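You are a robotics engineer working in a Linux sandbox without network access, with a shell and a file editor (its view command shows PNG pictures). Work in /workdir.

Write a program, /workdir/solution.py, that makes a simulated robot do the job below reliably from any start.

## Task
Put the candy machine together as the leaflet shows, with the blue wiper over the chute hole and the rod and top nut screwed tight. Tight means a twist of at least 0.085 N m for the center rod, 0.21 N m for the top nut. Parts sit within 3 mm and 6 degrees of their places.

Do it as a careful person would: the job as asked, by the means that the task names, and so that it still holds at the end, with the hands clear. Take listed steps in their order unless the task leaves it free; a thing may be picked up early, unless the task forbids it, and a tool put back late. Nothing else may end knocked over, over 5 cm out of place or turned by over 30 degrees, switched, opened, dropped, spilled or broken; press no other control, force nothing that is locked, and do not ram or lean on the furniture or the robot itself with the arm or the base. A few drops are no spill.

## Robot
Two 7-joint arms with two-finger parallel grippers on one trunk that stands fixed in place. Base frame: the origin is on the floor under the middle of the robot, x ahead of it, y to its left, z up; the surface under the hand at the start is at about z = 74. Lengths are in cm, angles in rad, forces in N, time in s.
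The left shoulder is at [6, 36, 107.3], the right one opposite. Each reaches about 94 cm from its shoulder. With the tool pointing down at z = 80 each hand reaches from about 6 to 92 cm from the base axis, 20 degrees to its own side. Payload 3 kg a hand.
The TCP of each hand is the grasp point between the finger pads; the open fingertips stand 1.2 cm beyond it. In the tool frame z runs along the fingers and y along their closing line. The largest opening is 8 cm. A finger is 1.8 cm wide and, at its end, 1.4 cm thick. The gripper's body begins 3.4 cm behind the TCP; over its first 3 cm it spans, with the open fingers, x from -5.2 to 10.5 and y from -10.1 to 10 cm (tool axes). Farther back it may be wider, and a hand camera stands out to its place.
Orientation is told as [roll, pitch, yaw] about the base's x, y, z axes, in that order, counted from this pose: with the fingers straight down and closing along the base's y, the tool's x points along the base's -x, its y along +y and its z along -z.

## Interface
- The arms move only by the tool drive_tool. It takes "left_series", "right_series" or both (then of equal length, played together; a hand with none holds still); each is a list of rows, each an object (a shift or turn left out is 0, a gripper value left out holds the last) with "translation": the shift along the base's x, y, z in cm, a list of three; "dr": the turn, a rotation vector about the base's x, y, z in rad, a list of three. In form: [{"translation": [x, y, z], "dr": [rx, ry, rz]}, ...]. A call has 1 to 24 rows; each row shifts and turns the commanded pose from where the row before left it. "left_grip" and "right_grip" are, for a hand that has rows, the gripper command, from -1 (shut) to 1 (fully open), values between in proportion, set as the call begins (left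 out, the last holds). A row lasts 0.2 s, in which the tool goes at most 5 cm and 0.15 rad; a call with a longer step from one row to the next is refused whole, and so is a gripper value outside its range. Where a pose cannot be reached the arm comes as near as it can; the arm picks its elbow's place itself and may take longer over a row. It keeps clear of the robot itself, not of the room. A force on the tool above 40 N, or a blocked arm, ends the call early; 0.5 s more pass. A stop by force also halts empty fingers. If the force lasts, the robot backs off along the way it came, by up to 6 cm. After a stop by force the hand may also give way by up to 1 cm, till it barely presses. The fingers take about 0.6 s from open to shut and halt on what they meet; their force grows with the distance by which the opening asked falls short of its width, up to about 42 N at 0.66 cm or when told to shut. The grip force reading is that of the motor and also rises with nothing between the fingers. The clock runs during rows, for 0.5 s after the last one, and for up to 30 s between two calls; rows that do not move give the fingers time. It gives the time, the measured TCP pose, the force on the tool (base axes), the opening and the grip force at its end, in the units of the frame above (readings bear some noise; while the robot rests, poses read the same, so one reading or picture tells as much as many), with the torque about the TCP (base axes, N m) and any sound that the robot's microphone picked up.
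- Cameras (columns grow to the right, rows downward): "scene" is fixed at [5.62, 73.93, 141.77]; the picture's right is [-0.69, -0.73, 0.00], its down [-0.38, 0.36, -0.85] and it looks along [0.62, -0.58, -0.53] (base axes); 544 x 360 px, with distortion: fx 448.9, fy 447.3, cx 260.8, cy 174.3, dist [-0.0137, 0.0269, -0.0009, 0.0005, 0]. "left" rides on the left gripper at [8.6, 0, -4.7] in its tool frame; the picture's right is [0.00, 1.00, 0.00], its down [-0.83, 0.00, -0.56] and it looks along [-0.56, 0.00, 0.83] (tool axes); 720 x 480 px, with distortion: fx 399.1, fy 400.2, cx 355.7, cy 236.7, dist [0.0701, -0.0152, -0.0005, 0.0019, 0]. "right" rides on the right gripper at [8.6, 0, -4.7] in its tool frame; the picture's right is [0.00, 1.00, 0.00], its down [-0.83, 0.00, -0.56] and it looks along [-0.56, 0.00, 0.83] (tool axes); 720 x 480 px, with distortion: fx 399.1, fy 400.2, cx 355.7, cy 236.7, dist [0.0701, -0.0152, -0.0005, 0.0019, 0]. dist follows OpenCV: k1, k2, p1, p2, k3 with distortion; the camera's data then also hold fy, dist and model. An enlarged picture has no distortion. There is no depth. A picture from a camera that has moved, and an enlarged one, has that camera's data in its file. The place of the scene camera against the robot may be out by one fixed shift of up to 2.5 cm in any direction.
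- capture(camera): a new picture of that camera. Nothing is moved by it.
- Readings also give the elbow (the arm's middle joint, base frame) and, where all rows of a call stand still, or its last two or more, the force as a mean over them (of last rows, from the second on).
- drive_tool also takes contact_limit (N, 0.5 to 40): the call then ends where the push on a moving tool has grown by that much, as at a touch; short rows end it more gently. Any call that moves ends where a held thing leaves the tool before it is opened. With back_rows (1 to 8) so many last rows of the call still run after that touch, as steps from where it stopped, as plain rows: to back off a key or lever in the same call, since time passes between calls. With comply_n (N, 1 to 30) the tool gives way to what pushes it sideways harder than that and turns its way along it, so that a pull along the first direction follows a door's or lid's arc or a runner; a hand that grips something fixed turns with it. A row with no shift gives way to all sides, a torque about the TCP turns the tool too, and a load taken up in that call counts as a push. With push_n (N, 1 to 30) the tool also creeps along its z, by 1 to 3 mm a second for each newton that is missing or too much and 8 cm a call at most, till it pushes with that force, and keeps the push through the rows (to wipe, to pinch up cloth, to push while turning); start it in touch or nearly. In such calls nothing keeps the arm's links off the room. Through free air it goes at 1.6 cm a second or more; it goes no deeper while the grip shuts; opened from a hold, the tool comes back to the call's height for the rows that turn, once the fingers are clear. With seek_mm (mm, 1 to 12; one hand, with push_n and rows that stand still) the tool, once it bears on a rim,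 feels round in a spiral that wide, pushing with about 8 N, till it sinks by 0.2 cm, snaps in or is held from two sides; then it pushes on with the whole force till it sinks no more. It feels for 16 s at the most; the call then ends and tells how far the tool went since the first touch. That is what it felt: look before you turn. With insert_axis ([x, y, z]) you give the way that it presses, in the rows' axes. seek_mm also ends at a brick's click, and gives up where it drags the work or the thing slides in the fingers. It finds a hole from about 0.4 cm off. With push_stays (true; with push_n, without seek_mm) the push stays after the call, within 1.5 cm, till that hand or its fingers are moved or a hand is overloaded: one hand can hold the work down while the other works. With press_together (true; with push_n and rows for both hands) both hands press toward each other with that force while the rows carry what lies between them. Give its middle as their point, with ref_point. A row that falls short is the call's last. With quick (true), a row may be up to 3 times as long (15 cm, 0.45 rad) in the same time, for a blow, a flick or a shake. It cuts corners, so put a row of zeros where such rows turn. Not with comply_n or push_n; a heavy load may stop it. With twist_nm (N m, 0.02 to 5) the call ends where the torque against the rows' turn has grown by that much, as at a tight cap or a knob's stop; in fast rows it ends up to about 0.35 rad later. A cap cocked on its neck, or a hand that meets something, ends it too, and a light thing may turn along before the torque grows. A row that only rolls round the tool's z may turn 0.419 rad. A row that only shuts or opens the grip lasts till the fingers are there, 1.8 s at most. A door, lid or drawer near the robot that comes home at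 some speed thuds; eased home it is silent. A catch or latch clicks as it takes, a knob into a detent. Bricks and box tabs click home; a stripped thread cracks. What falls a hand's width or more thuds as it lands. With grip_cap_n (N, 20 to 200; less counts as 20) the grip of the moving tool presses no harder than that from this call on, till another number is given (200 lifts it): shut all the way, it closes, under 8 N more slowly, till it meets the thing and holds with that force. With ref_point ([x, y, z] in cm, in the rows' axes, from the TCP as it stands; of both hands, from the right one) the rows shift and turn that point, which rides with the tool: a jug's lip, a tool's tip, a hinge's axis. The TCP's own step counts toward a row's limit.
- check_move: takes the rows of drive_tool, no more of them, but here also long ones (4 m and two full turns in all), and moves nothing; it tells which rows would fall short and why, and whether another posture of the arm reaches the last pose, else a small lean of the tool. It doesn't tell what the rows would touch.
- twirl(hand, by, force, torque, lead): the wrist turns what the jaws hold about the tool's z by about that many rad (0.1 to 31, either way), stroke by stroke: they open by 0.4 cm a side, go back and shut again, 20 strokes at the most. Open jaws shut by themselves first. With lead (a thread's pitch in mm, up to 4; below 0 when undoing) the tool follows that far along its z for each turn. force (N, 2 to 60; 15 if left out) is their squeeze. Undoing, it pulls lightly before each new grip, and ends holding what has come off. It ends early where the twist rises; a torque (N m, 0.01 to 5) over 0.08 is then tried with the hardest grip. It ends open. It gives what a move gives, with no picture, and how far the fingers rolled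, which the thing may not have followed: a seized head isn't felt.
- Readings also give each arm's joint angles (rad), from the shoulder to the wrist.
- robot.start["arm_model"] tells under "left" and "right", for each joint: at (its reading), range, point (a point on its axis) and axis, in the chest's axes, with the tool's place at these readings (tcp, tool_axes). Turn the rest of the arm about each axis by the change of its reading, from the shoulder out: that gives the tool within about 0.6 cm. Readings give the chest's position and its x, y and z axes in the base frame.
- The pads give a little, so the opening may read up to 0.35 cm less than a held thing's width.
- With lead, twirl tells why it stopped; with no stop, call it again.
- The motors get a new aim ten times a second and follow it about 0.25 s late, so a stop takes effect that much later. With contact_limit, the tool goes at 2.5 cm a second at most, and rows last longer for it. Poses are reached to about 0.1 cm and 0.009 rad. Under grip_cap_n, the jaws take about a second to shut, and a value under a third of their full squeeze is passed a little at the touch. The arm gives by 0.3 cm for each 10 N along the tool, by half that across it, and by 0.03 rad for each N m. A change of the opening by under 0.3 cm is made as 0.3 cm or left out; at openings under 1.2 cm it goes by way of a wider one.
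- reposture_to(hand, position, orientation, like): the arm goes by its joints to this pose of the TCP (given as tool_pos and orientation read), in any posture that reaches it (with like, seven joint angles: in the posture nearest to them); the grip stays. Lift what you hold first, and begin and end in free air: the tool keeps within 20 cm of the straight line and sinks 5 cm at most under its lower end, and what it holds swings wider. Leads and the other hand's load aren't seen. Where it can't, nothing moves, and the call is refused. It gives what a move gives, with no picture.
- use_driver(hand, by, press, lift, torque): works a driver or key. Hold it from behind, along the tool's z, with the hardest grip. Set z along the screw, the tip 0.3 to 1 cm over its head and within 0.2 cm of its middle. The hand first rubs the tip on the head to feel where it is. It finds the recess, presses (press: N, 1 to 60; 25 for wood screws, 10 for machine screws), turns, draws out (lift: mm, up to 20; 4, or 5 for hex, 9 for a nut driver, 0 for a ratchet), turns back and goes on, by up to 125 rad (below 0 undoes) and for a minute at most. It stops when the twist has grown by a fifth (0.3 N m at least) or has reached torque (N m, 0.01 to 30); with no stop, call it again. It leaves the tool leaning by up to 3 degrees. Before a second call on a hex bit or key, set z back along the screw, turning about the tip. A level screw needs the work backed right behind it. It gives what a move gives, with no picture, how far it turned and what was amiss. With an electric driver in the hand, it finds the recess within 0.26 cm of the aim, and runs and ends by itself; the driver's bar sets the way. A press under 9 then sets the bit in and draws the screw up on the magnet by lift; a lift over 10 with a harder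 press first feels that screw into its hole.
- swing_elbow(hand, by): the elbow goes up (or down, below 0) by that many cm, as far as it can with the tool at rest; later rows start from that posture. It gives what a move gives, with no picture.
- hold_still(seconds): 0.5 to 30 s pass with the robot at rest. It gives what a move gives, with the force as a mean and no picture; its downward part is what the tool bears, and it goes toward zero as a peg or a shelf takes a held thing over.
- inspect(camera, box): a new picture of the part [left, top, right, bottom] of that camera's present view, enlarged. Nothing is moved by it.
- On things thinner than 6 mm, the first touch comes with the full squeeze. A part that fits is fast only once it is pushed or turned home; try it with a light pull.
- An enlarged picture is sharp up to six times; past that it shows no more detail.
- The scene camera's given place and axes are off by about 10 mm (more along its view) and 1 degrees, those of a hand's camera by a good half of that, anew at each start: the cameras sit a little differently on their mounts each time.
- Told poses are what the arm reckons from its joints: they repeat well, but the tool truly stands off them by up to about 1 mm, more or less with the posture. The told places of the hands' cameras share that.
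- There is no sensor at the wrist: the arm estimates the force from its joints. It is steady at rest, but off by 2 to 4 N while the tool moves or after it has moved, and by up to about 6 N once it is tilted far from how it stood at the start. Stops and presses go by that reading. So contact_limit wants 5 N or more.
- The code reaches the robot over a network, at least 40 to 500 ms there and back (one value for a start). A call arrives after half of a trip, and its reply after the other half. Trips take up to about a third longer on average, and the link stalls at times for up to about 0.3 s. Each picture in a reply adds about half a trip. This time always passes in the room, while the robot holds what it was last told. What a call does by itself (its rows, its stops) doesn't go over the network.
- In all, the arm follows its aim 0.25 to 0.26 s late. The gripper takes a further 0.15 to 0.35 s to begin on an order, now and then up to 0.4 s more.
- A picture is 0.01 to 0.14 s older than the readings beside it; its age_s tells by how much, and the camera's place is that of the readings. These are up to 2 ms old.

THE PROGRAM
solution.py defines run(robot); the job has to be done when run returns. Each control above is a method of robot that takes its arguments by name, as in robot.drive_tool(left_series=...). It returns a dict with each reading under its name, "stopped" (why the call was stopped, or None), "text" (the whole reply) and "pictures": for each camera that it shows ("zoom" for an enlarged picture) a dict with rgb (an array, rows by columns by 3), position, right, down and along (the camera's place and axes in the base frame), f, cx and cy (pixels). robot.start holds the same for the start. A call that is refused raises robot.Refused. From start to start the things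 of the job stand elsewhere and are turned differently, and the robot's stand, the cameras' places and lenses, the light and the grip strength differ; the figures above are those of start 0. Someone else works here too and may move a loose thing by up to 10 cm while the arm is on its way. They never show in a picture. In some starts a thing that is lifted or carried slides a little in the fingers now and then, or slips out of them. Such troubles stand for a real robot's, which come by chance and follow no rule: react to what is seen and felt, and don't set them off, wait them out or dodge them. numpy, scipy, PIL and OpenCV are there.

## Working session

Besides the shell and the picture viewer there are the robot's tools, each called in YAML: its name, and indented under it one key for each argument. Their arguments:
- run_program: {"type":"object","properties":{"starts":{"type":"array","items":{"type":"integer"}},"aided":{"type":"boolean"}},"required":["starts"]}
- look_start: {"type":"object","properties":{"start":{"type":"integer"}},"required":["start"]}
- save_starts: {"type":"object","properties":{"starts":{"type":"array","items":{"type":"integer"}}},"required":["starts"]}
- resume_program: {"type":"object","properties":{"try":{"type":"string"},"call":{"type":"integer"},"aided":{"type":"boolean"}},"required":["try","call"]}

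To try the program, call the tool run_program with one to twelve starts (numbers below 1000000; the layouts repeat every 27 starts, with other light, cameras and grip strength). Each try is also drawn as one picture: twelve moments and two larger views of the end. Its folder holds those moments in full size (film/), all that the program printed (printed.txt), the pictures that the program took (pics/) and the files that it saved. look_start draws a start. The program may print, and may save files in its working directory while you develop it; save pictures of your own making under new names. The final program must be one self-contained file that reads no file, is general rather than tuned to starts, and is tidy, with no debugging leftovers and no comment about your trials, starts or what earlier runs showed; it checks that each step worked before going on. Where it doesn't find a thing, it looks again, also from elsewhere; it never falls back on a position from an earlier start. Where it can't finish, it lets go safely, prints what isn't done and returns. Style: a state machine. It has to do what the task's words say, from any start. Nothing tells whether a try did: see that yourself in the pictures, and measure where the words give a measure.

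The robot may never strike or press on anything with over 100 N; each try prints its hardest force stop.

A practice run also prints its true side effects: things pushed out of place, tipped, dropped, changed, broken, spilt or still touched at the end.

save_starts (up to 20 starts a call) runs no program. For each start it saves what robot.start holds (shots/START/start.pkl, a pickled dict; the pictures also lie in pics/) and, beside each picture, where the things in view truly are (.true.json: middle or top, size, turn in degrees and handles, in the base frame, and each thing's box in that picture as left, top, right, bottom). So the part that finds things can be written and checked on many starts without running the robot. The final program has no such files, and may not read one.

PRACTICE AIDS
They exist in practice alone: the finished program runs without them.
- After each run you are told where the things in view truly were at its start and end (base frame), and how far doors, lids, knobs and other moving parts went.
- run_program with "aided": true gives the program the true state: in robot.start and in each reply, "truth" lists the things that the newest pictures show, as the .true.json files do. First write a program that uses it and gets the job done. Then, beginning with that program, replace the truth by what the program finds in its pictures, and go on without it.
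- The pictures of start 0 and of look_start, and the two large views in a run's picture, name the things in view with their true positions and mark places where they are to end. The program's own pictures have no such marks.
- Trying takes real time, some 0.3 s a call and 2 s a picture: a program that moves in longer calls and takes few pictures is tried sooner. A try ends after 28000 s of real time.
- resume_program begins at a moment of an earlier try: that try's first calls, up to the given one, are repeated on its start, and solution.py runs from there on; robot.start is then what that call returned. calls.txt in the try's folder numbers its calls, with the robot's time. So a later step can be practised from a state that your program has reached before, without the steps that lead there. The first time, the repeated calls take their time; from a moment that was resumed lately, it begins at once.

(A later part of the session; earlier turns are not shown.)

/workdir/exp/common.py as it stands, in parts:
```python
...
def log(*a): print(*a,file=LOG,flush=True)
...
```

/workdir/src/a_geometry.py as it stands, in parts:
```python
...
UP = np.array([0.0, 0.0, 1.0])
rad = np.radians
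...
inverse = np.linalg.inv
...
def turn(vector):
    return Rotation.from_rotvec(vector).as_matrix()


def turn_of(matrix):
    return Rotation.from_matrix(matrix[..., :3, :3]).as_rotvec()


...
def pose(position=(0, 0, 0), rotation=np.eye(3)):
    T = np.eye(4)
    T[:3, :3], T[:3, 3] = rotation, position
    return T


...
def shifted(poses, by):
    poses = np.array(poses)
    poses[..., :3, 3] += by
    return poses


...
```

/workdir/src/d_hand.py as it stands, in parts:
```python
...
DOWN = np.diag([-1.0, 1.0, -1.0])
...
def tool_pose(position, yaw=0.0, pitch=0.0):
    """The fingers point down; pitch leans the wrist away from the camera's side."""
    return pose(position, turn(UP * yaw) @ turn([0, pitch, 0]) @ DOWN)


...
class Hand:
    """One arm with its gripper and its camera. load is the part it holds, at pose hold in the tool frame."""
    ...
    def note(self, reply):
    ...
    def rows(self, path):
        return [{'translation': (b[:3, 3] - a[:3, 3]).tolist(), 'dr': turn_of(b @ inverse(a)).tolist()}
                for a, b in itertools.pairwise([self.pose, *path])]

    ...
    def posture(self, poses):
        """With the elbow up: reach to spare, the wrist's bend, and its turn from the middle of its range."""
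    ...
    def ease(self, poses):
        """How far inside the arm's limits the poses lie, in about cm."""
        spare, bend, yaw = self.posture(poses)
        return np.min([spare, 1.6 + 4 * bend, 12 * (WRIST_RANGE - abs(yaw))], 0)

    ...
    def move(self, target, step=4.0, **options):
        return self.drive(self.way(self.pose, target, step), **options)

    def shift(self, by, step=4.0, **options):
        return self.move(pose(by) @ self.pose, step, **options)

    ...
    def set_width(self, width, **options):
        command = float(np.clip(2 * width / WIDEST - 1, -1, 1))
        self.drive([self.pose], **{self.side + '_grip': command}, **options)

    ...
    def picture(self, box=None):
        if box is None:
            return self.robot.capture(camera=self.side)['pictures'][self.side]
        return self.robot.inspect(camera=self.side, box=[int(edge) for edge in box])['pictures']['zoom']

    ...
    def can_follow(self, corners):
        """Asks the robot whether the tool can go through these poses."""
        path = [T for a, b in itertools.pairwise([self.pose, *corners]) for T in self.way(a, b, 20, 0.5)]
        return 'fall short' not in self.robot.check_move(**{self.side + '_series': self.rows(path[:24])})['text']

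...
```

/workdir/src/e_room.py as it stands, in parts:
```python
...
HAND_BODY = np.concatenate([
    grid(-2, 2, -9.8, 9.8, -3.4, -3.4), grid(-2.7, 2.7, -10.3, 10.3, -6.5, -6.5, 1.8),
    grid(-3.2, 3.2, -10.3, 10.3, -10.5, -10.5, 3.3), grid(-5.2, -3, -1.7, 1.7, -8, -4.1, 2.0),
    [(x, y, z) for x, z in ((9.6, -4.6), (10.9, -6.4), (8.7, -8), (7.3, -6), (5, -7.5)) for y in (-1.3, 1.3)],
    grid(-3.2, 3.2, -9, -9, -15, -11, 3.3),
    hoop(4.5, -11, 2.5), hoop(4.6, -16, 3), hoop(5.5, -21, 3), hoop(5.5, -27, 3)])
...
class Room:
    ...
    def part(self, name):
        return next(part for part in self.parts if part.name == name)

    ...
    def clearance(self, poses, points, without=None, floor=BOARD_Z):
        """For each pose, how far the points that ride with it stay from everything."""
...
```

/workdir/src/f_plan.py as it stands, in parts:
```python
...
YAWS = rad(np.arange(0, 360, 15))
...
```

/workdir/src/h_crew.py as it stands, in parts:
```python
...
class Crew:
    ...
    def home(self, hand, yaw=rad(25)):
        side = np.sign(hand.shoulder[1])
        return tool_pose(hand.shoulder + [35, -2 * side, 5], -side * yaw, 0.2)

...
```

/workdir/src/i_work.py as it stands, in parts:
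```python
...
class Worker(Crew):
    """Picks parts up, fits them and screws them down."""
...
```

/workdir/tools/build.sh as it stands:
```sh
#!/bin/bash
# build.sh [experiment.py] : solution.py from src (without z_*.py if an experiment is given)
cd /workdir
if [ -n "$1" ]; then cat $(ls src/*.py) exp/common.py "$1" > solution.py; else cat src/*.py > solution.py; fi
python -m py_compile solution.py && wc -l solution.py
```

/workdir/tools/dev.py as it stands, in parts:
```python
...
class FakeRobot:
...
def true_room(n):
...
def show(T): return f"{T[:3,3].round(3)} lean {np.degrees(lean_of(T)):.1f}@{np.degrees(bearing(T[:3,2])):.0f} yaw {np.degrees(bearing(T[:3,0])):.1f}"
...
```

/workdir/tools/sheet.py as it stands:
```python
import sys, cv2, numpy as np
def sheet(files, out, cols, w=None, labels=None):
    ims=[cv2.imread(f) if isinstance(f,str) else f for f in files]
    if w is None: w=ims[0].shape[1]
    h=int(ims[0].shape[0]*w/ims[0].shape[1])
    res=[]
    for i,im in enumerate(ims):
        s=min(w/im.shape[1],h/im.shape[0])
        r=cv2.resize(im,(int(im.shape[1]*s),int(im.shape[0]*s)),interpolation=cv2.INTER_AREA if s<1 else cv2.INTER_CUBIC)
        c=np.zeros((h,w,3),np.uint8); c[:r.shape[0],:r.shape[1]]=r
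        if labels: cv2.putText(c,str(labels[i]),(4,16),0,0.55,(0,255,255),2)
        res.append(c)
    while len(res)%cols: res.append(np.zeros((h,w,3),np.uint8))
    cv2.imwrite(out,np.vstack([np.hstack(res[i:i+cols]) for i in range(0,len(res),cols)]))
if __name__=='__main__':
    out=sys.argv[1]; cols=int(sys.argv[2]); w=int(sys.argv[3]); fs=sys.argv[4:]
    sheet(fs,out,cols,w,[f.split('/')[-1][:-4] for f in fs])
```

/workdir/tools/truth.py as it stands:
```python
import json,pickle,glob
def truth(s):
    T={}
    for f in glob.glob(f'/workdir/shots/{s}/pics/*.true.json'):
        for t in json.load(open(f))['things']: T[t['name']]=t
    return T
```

```bash
cd /workdir; cat > /tmp/t3.py <<'EOF'
from dev import *
for n in (14,0,3):
    room=true_room(n); hands=[Hand(FakeRobot(n),s) for s in ('left','right')]
    for p in room.parts[:7]: p.pose=room.machine@p.seat; p.placed=True
    p=room.part('dish'); print(n,show(room.machine))
    P=rad(np.array([-40,-35,-30,40,45,50,55,60]))
    for h in hands:
        holds=np.array([[tool_pose(UP*2.5,yaw,pitch) for yaw in YAWS] for pitch in P]); tools=room.machine@p.seat@holds
        lane=np.array([tools,shifted(tools,1.5*UP),shifted(tools,-6*tools[...,:3,2])])
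        cl=room.clearance(lane,HAND_BODY,p,floor=0).min(0); e=h.ease(lane).min(0); b=h.posture(lane)[1].min(0)
        for i,pitch in enumerate(P):
            print(h.side[0],'%3.0f'%np.degrees(pitch),' '.join(f'{np.degrees(y):.0f}:c{c:.1f},e{ee:.1f},b{bb:.1f}' for y,c,ee,bb in zip(YAWS,cl[i],e[i],b[i]) if c>0.5 and ee>0.8))
EOF
tools/py /tmp/t3.py
```

```text
14 [74.  10.2 74. ] lean 0.0@0 yaw -180.0
l -40 135:c0.8,e1.9,b0.1 180:c0.8,e2.1,b0.1 195:c0.8,e2.3,b0.4 210:c0.8,e0.8,b0.5
l -35 135:c0.8,e1.6,b0.0 180:c1.4,e1.8,b0.1 195:c1.1,e2.8,b0.3 210:c0.9,e2.3,b0.5
l -30 135:c0.5,e1.7,b0.0 165:c0.7,e0.8,b-0.2 180:c1.0,e1.8,b0.1 195:c0.7,e2.6,b0.3 225:c0.5,e1.9,b0.6
l  40 
l  45 
l  50 
l  55 0:c1.2,e3.7,b0.5 15:c0.8,e4.2,b0.6 30:c0.7,e4.8,b0.8 45:c0.7,e5.4,b0.9 300:c0.6,e4.1,b0.6 315:c0.7,e3.7,b0.5 330:c0.7,e3.4,b0.4 345:c0.8,e3.4,b0.5
l  60 0:c1.0,e4.2,b0.7 15:c1.0,e4.6,b0.8 30:c1.0,e5.1,b0.9 45:c1.0,e5.7,b1.0 300:c0.9,e4.5,b0.7 315:c1.0,e4.2,b0.6 330:c1.0,e3.9,b0.6 345:c1.0,e4.0,b0.6
r -40 150:c0.8,e1.9,b0.8 165:c0.8,e3.3,b0.6 180:c0.8,e3.1,b0.4 195:c0.8,e2.2,b0.1
r -35 135:c0.8,e1.2,b1.0 150:c0.9,e2.9,b0.8 165:c1.1,e3.9,b0.6 180:c1.4,e3.1,b0.4 195:c1.1,e2.2,b0.1 210:c0.9,e1.3,b-0.1 225:c0.8,e1.2,b-0.1
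r -30 135:c0.5,e1.9,b1.0 165:c0.7,e3.8,b0.6 180:c1.0,e3.1,b0.4 195:c0.7,e2.4,b0.2 225:c0.5,e1.7,b0.0
r  40 
r  45 
r  50 
r  55 0:c1.2,e3.9,b0.6 15:c0.8,e3.1,b0.4 30:c0.7,e2.4,b0.2 45:c0.7,e2.3,b0.2 315:c0.7,e3.6,b1.2 330:c0.7,e5.6,b1.0 345:c0.8,e4.7,b0.8
r  60 0:c1.0,e4.2,b0.7 15:c1.0,e3.6,b0.5 30:c1.0,e3.0,b0.4 45:c1.0,e3.0,b0.4 315:c1.0,e3.1,b1.3 330:c1.0,e5.8,b1.1 345:c1.0,e5.0,b0.8
0 [74.  10.2 74. ] lean 0.0@0 yaw -180.0
l -40 135:c0.8,e1.9,b0.1 180:c0.8,e2.1,b0.1 195:c0.8,e2.3,b0.4 210:c0.8,e0.8,b0.5
l -35 135:c0.8,e1.6,b0.0 180:c1.4,e1.8,b0.1 195:c1.1,e2.8,b0.3 210:c0.9,e2.3,b0.5
l -30 135:c0.5,e1.7,b0.0 165:c0.7,e0.8,b-0.2 180:c1.0,e1.8,b0.1 195:c0.7,e2.6,b0.3 225:c0.5,e1.9,b0.6
l  40 
l  45 
l  50 
l  55 0:c1.2,e3.7,b0.5 15:c0.8,e4.2,b0.6 30:c0.7,e4.8,b0.8 45:c0.7,e5.4,b0.9 300:c0.6,e4.1,b0.6 315:c0.7,e3.7,b0.5 330:c0.7,e3.4,b0.4 345:c0.8,e3.4,b0.5
l  60 0:c1.0,e4.2,b0.7 15:c1.0,e4.6,b0.8 30:c1.0,e5.1,b0.9 45:c1.0,e5.7,b1.0 300:c0.9,e4.6,b0.7 315:c1.0,e4.2,b0.6 330:c1.0,e3.9,b0.6 345:c1.0,e4.0,b0.6
r -40 150:c0.8,e1.9,b0.8 165:c0.8,e3.3,b0.6 180:c0.8,e3.1,b0.4 195:c0.8,e2.2,b0.1
r -35 135:c0.8,e1.2,b1.0 150:c0.9,e2.9,b0.8 165:c1.1,e3.9,b0.6 180:c1.4,e3.1,b0.4 195:c1.1,e2.2,b0.1 210:c0.9,e1.3,b-0.1 225:c0.8,e1.2,b-0.1
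r -30 135:c0.5,e1.9,b1.0 165:c0.7,e3.8,b0.6 180:c1.0,e3.1,b0.4 195:c0.7,e2.4,b0.2 225:c0.5,e1.7,b0.0
r  40 
r  45 
r  50 
r  55 0:c1.2,e3.9,b0.6 15:c0.8,e3.1,b0.4 30:c0.7,e2.4,b0.2 45:c0.7,e2.3,b0.2 315:c0.7,e3.6,b1.2 330:c0.7,e5.6,b1.0 345:c0.8,e4.7,b0.8
r  60 0:c1.0,e4.2,b0.7 15:c1.0,e3.6,b0.5 30:c1.0,e3.0,b0.4 45:c1.0,e3.0,b0.4 315:c1.0,e3.1,b1.3 330:c1.0,e5.8,b1.1 345:c1.0,e5.0,b0.8
3 [79.   5.2 74. ] lean 0.0@0 yaw -180.0
l -40 135:c0.8,e1.7,b0.0 180:c0.8,e2.3,b0.2 195:c0.8,e3.2,b0.4 210:c0.8,e2.2,b0.6 225:c0.8,e0.8,b0.8
l -35 135:c0.8,e1.7,b0.0 165:c1.1,e1.1,b-0.1 180:c1.4,e2.2,b0.1 195:c1.1,e3.0,b0.4 210:c0.9,e3.6,b0.6 225:c0.8,e1.8,b0.8
l -30 135:c0.5,e1.9,b0.1 165:c0.7,e1.5,b-0.0 180:c1.0,e2.2,b0.2 195:c0.7,e3.0,b0.3 225:c0.5,e2.9,b0.7
l  40 
l  45 
l  50 
l  55 0:c1.2,e3.4,b0.5 15:c0.8,e4.1,b0.6 30:c0.7,e4.8,b0.8 45:c0.7,e5.6,b1.0 300:c0.6,e3.8,b0.5 315:c0.7,e3.2,b0.4 330:c0.7,e2.8,b0.3 345:c0.8,e2.9,b0.3
l  60 0:c1.0,e3.9,b0.6 15:c1.0,e4.5,b0.7 30:c1.0,e5.1,b0.9 45:c1.0,e5.9,b1.1 300:c0.9,e4.2,b0.6 315:c1.0,e3.7,b0.5 330:c1.0,e3.4,b0.4 345:c1.0,e3.5,b0.5
r -40 135:c0.8,e1.3,b1.0 150:c0.8,e2.6,b0.8 165:c0.8,e3.7,b0.5 180:c0.8,e2.8,b0.3 195:c0.8,e1.8,b0.0 225:c0.8,e1.1,b-0.1
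r -35 135:c0.8,e2.1,b0.9 150:c0.9,e3.8,b0.7 165:c1.1,e3.7,b0.5 180:c1.4,e2.8,b0.3 195:c1.1,e1.9,b0.1 210:c0.9,e1.2,b-0.1 225:c0.8,e1.6,b-0.0
r -30 135:c0.5,e2.9,b0.9 165:c0.7,e3.6,b0.5 180:c1.0,e2.9,b0.3 195:c0.7,e2.2,b0.2 225:c0.5,e2.0,b0.1
r  40 
r  45 
r  50 
r  55 0:c1.2,e3.6,b0.5 15:c0.8,e2.7,b0.3 30:c0.7,e2.1,b0.1 45:c0.7,e2.4,b0.2 315:c0.7,e4.0,b1.2 330:c0.7,e5.3,b0.9 345:c0.8,e4.4,b0.7
r  60 0:c1.0,e3.9,b0.6 15:c1.0,e3.3,b0.4 30:c1.0,e2.8,b0.3 45:c1.0,e3.0,b0.4 315:c1.0,e3.6,b1.2 330:c1.0,e5.5,b1.0 345:c1.0,e4.7,b0.8
```

```bash
cd /workdir; cat tools/sheet.py; cat > /tmp/s.py <<'EOF'
from dev import *
R='runs/017_start14/'
sheet([cv2.imread(R+f) for f in ('k004_globe.jpg','k008_globe.jpg','k009_machine.jpg','k011_globe.jpg')],'/tmp/a.png',2,720)
EOF
tools/py /tmp/s.py
```

```text
import sys, cv2, numpy as np
def sheet(files, out, cols, w=None, labels=None):
    ims=[cv2.imread(f) if isinstance(f,str) else f for f in files]
    if w is None: w=ims[0].shape[1]
    h=int(ims[0].shape[0]*w/ims[0].shape[1])
    res=[]
    for i,im in enumerate(ims):
        s=min(w/im.shape[1],h/im.shape[0])
        r=cv2.resize(im,(int(im.shape[1]*s),int(im.shape[0]*s)),interpolation=cv2.INTER_AREA if s<1 else cv2.INTER_CUBIC)
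        c=np.zeros((h,w,3),np.uint8); c[:r.shape[0],:r.shape[1]]=r
        if labels: cv2.putText(c,str(labels[i]),(4,16),0,0.55,(0,255,255),2)
        res.append(c)
    while len(res)%cols: res.append(np.zeros((h,w,3),np.uint8))
    cv2.imwrite(out,np.vstack([np.hstack(res[i:i+cols]) for i in range(0,len(res),cols)]))
if __name__=='__main__':
    out=sys.argv[1]; cols=int(sys.argv[2]); w=int(sys.argv[3]); fs=sys.argv[4:]
    sheet(fs,out,cols,w,[f.split('/')[-1][:-4] for f in fs])
```

View /tmp/a.png

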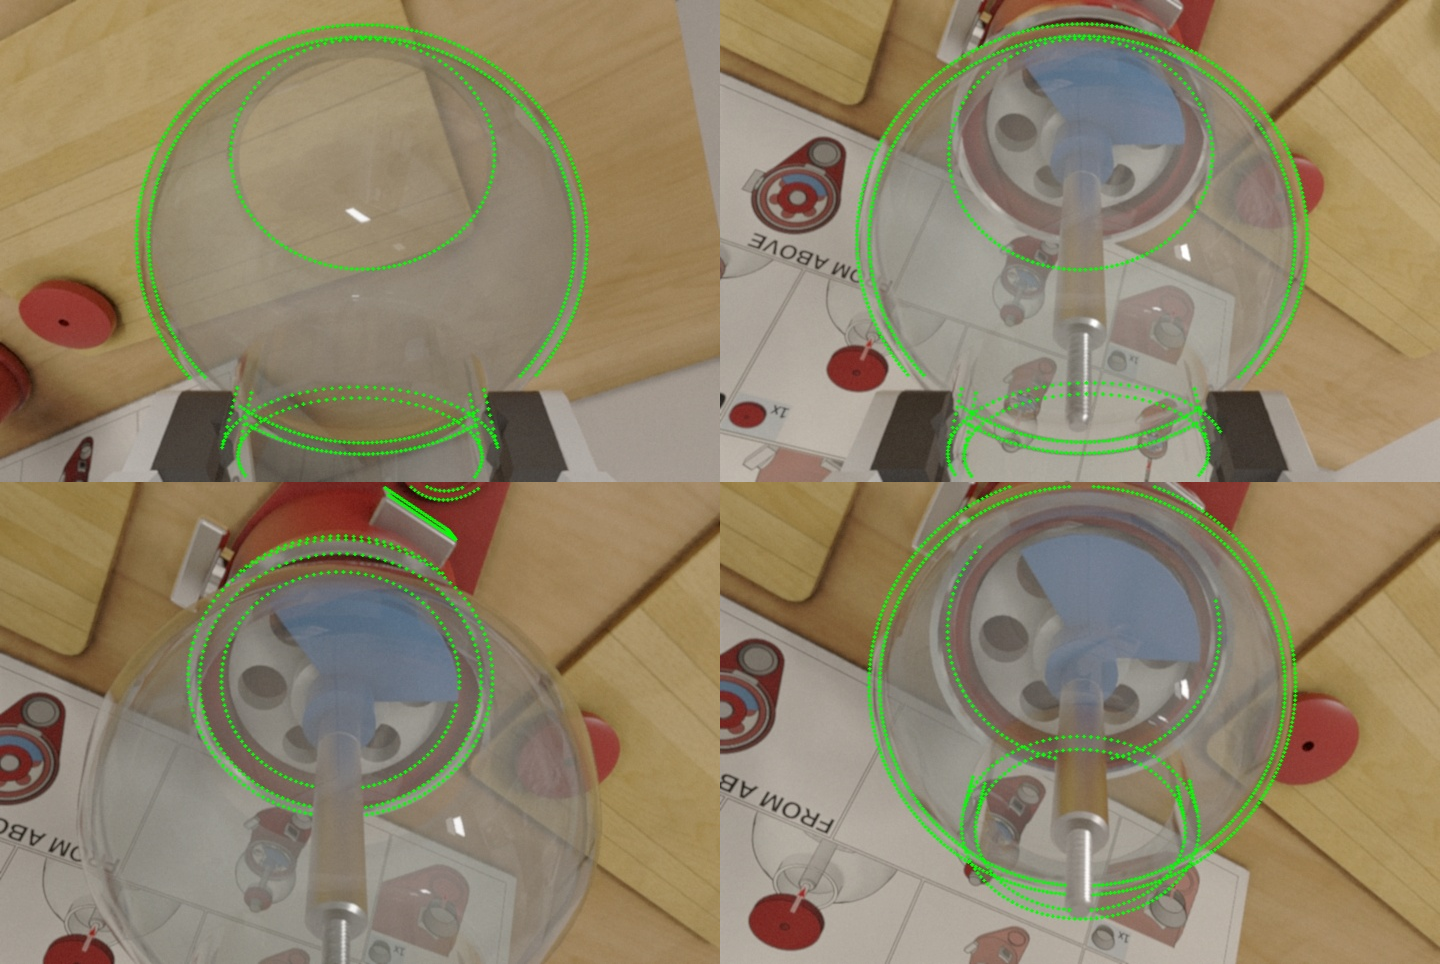

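```bash
cd /workdir
cat > exp/e10.py <<'EOF'
def run(robot):
    c=Worker(robot); _room[0]=c.room; L,R=c.hands
    for h in c.hands: h.move(shifted(h.pose,UP*max(0,110-h.pose[2,3]))); h.move(c.home(h))
    def raw(t,dr,n):
        a=L.measured
        for _ in range(n): L.note(robot.drive_tool(left_series=[dict(translation=t,dr=dr)]*24))
        log(t,dr,'asked',np.array(t)*24*n,np.array(dr)*24*n,'got',(L.measured-a)[:3,3],turn_of(L.measured@inverse(a)))
    raw([0.004,0.006,0.014],[0.0004,0.0006,0.0014],4)
    raw([0.104,-0.106,-0.114],[0,0,0],2)
    raw([-0.104,0.106,0.114],[0.0054,0.0056,-0.0104],2)
    raw([0.0,0.0,-0.004],[0.0,0.0,0.02],2)
    raw([0.0,0.0,-0.01],[0.0,0.0,-0.02],2)
    L.pose=L.measured; L.move(c.home(L))
    P=np.array([56,0,104.])
    A=pose(P,turn([-np.pi/2,0,0])@turn(UP*rad(-45))@DOWN); B=pose(P,turn([np.pi/2,0,0])@turn(UP*rad(-45))@DOWN)
    log(L.posture(A),R.posture(B))
    L.set_width(2.8); R.set_width(4.6)
    for h,T,s in ((L,A,1),(R,B,-1)):
        T=shifted(T,[0,s*12,0]); log(h.can_follow([T])); h.move(T); log(h.joints,h.elbow)
    L.move(A,1.0); log(L.joints,L.elbow)
    for d in (8,6,4,3,2.4,2.0,1.6,1.2):
        T=shifted(B,[0,-d,0]); log(d,robot.check_move(right_series=R.rows([T]))['text'][:300]); R.move(T,0.4,contact_limit=7); log(R.joints,R.elbow,L.measured[:3,3])
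    R.set_width(2.8); R.picture(); L.picture(); robot.capture(camera='scene'); L.set_width(4.6); L.shift([0,6,0],1.0)
    for h in c.hands: h.move(c.home(h)); log(h.joints,h.elbow)
EOF
tools/build.sh exp/e10.py
```

```text
1703 solution.py
```

run_program:
  starts: [2]

```text
start 2: the program ran to its end; ended at 116 s after 48 calls; force stops 0; side effects: none; picture: runs/018_start2/film.png
truly, at the start (base frame, cm): drive gear middle [81.4, -18.1, 75.9], turned -108.0 degrees; portion wheel middle [58.2, -5.0, 75.9], turned 99.0 degrees; wiper middle [67.6, -27.1, 75.8], turned -19.0 degrees; globe middle [76.2, 49.1, 80.5], turned 115.0 degrees; globe lid middle [75.7, 28.7, 75.7], turned 142.0 degrees; catch dish middle [61.6, 30.9, 75.9], turned -98.0 degrees; center rod middle [74.8, -27.3, 80.3], turned 0.0 degrees; top nut middle [84.2, -1.5, 75.1], turned 101.0 degrees; wheel board middle [69.8, -16.3, 75.1], turned -90.0 degrees; candy machine base middle [70.8, 10.2, 80.5], turned -90.0 degrees; candy machine handle middle [74.0, 3.4, 78.1], turned to -720.0 degrees (shut -720.0, open 720.0); globe board middle [68.8, 41.0, 74.4], turned -94.0 degrees
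truly, at the end (base frame, cm): drive gear middle [81.4, -18.1, 75.9], turned -108.0 degrees; portion wheel middle [58.2, -5.0, 75.9], turned 99.0 degrees; wiper middle [67.6, -27.1, 75.8], turned -19.0 degrees; globe middle [76.2, 49.1, 80.5], turned 115.0 degrees; globe lid middle [75.7, 28.7, 75.7], turned 142.0 degrees; catch dish middle [61.6, 30.9, 75.9], turned -98.0 degrees; center rod middle [74.8, -27.3, 80.3], turned 0.0 degrees
truly, parts that move: candy machine handle turns from -720 (shut) to 720 (open) degrees: -720 at the start, -720 to -720 on the way, -720 at the end
```

```bash
cd /workdir; cut -c1-260 runs/018_start2/log.txt
```

```text
    l drive1  t=1 at [ 56.56  17.92 110.06] w=8.00 g=0 F=[0.6 0.  0. ] M=[-0.02  0.1   0.05] off [-0.03  0.    0.06]  
    l drive6  t=3 at [ 40.99  34.06 112.25] w=8.00 g=0 F=[ 0.   1.2 -1.1] M=[-0.1  -0.02  0.09] off [-0.02  0.07 -0.04]  
    r drive1  t=4 at [ 61.61 -25.56 110.  ] w=8.00 g=0 F=[0.6 0.3 0.3] M=[-0.07 -0.18  0.07] off [ 0.03 -0.01  0.  ]  
    r drive6  t=6 at [ 41.03 -33.98 112.23] w=8.00 g=0 F=[ 1.1 -0.1  1.3] M=[ 0.09  0.12 -0.18] off [ 0.02  0.03 -0.06]  
[0.004, 0.006, 0.014] [0.0004, 0.0006, 0.0014] asked [0.384 0.576 1.344] [0.038 0.058 0.134] got [-0.03  0.89  1.  ] [0.043 0.051 0.132]
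[0.104, -0.106, -0.114] [0, 0, 0] asked [ 4.992 -5.088 -5.472] [0 0 0] got [ 4.86 -5.34 -5.32] [ 0.001  0.002 -0.   ]
[-0.104, 0.106, 0.114] [0.0054, 0.0056, -0.0104] asked [-4.992  5.088  5.472] [ 0.259  0.269 -0.499] got [-4.91  5.32  5.36] [ 0.258  0.265 -0.499]
[0.0, 0.0, -0.004] [0.0, 0.0, 0.02] asked [ 0.     0.    -0.192] [0.   0.   0.96] got [ 0.06 -0.05 -0.06] [0.001 0.004 0.96 ]
[0.0, 0.0, -0.01] [0.0, 0.0, -0.02] asked [ 0.    0.   -0.48] [ 0.    0.   -0.96] got [-0.03  0.09 -0.47] [-0.002  0.004 -0.961]
    l drive6  t=74 at [ 41.03  33.96 112.35] w=8.00 g=0 F=[ 0.5  0.3 -0.1] M=[-0.09  0.06 -0.02] off [ 0.02 -0.03  0.06]  
(np.float64(25.88263639058269), np.float64(1.3641555406696106), np.float64(-0.7163167503408054)) (np.float64(25.875997064078824), np.float64(1.363888946601422), np.float64(-0.8544807781541826))
    l drive1 left_grip=-0.30000000000000004 t=75 at [ 41.04  33.99 112.35] w=2.81 g=0 F=[-1.   0.2 -1.2] M=[-0.09 -0.25  0.13] off [0.03 0.   0.06]  
    r drive1 right_grip=0.1499999999999999 t=77 at [ 41.03 -33.98 112.23] w=4.60 g=0 F=[ 0.3 -0.2  0.9] M=[ 0.    0.03 -0.17] off [ 0.02  0.03 -0.06]  
True
    l drive17  t=81 at [ 56.05  12.08 103.99] w=2.81 g=0 F=[-1.7 -1.   4.1] M=[0.17 0.04 0.23] off [ 0.05  0.08 -0.01]  
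[ 0.447  0.232 -0.391  2.272  1.681  1.6   -1.7  ] [ 20.6   32.5  136.29]
True
    r drive20  t=86 at [ 55.97 -12.06 104.05] w=4.60 g=0 F=[-2.9 -5.1 -0.6] M=[-0.35  0.05 -0.03] off [-0.03 -0.06  0.05]  
[ 0.216  0.218 -0.15   2.271  1.644  1.555 -0.131] [ 20.69 -34.01 136.39]
    l drive12  t=89 at [ 55.99   0.07 103.89] w=2.81 g=0 F=[-1.  -1.6  4. ] M=[0.3  0.05 0.2 ] off [-0.01  0.07 -0.11]  
[ 0.614  0.286 -0.3    2.19   1.881  1.431 -1.689] [ 20.91  28.5  135.4 ]
8 every row is in reach
    r drive10 contact_limit=7 t=92 at [ 56.01  -7.95 104.03] w=4.60 g=0 F=[-2.3 -3.7 -0.9] M=[-0.2   0.13 -0.13] off [0.01 0.05 0.03]  
[ 0.262  0.229 -0.103  2.253  1.71   1.491 -0.129] [ 20.9  -32.9  136.22] [ 55.99   0.07 103.89]
6 every row is in reach
    r drive5 contact_limit=7 t=94 at [ 55.96  -6.   104.03] w=4.60 g=0 F=[-1.9 -3.8 -0.7] M=[-0.29  0.08  0.  ] off [-0.04  0.    0.03]  
[ 0.283  0.236 -0.08   2.241  1.742  1.461 -0.129] [ 20.91 -32.41 136.1 ] [ 55.99   0.07 103.89]
4 every row is in reach
    r drive5 contact_limit=7 t=96 at [ 56.02  -4.03 104.09] w=4.60 g=0 F=[-1.4 -4.2 -1. ] M=[-0.18  0.01  0.14] off [ 0.02 -0.03  0.09]  
[ 0.304  0.246 -0.059  2.224  1.772  1.429 -0.127] [ 21.1  -31.81 135.99] [ 55.99   0.07 103.89]
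3 every row is in reach
    r drive3 contact_limit=7 t=97 at [ 56.04  -3.   104.08] w=4.60 g=0 F=[-1.1 -4.4 -1.4] M=[-0.29  0.15  0.09] off [0.04 0.   0.08]  
[ 0.314  0.253 -0.047  2.213  1.785  1.414 -0.127] [ 21.2  -31.5  135.79] [ 55.99   0.07 103.89]
2.4 every row is in reach
    r drive2 contact_limit=7 t=98 at [ 55.97  -2.37 104.09] w=4.60 g=0 F=[-1.7 -4.  -1.8] M=[-0.23  0.11 -0.05] off [-0.03  0.03  0.09]  
[ 0.319  0.255 -0.04   2.21   1.796  1.405 -0.127] [ 21.2  -31.29 135.79] [ 55.99   0.07 103.89]
2.0 every row is in reach
    r drive1 contact_limit=7 t=99 at [ 56.02  -1.99 104.1 ] w=4.60 g=0 F=[-2.3 -4.  -1. ] M=[-0.2   0.19 -0.08] off [0.02 0.01 0.1 ]  
[ 0.325  0.258 -0.037  2.204  1.801  1.398 -0.126] [ 21.32 -31.19 135.82] [ 55.99   0.07 103.89]
1.6 every row is in reach
    r drive1 contact_limit=7 t=100 at [ 56.03  -1.66 104.11] w=4.60 g=0 F=[-1.4 -4.8 -1.6] M=[-0.15  0.14  0.15] off [ 0.03 -0.06  0.11]  
[ 0.328  0.26  -0.033  2.199  1.806  1.393 -0.126] [ 21.29 -31.12 135.7 ] [ 55.99   0.07 103.89]
1.2 every row is in reach
    r drive2 contact_limit=7 t=102 at [ 55.97  -1.21 104.1 ] w=4.60 g=0 F=[-1.3 -4.3 -1.2] M=[-0.29  0.07  0.18] off [-0.03 -0.01  0.1 ]  
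[ 0.332  0.262 -0.028  2.197  1.813  1.386 -0.127] [ 21.3  -30.89 135.71] [ 55.99   0.07 103.89]
    r drive1 right_grip=-0.30000000000000004 t=103 at [ 55.97  -1.21 104.11] w=2.81 g=0 F=[-1.4 -4.2 -1.2] M=[-0.28  0.07  0.18] off [-0.03 -0.01  0.11]  
    l drive1 left_grip=0.1499999999999999 t=105 at [ 55.98   0.07 103.91] w=4.61 g=0 F=[-1.  -1.6  4. ] M=[0.3  0.06 0.18] off [-0.02  0.07 -0.09]  
    l drive6  t=107 at [ 55.98   6.11 103.99] w=4.61 g=0 F=[-0.7 -0.8  4.1] M=[0.34 0.26 0.16] off [-0.02  0.11 -0.01]  
    l drive17  t=111 at [ 41.07  34.14 112.32] w=4.61 g=0 F=[ 1.  -0.4 -0.6] M=[-0.12  0.12  0.11] off [0.06 0.15 0.03]  
[ 0.229 -0.532 -0.117  2.424 -0.12   1.435 -0.272] [ -2.49  38.99 138.69]
    r drive20  t=116 at [ 41.05 -34.06 112.34] w=2.81 g=0 F=[0.6 0.7 0.2] M=[-0.12  0.17 -0.15] off [ 0.04 -0.05  0.05]  
[ 0.141 -0.527 -0.042  2.423 -0.082  1.435 -0.311] [ -2.58 -37.6  138.8 ]
```

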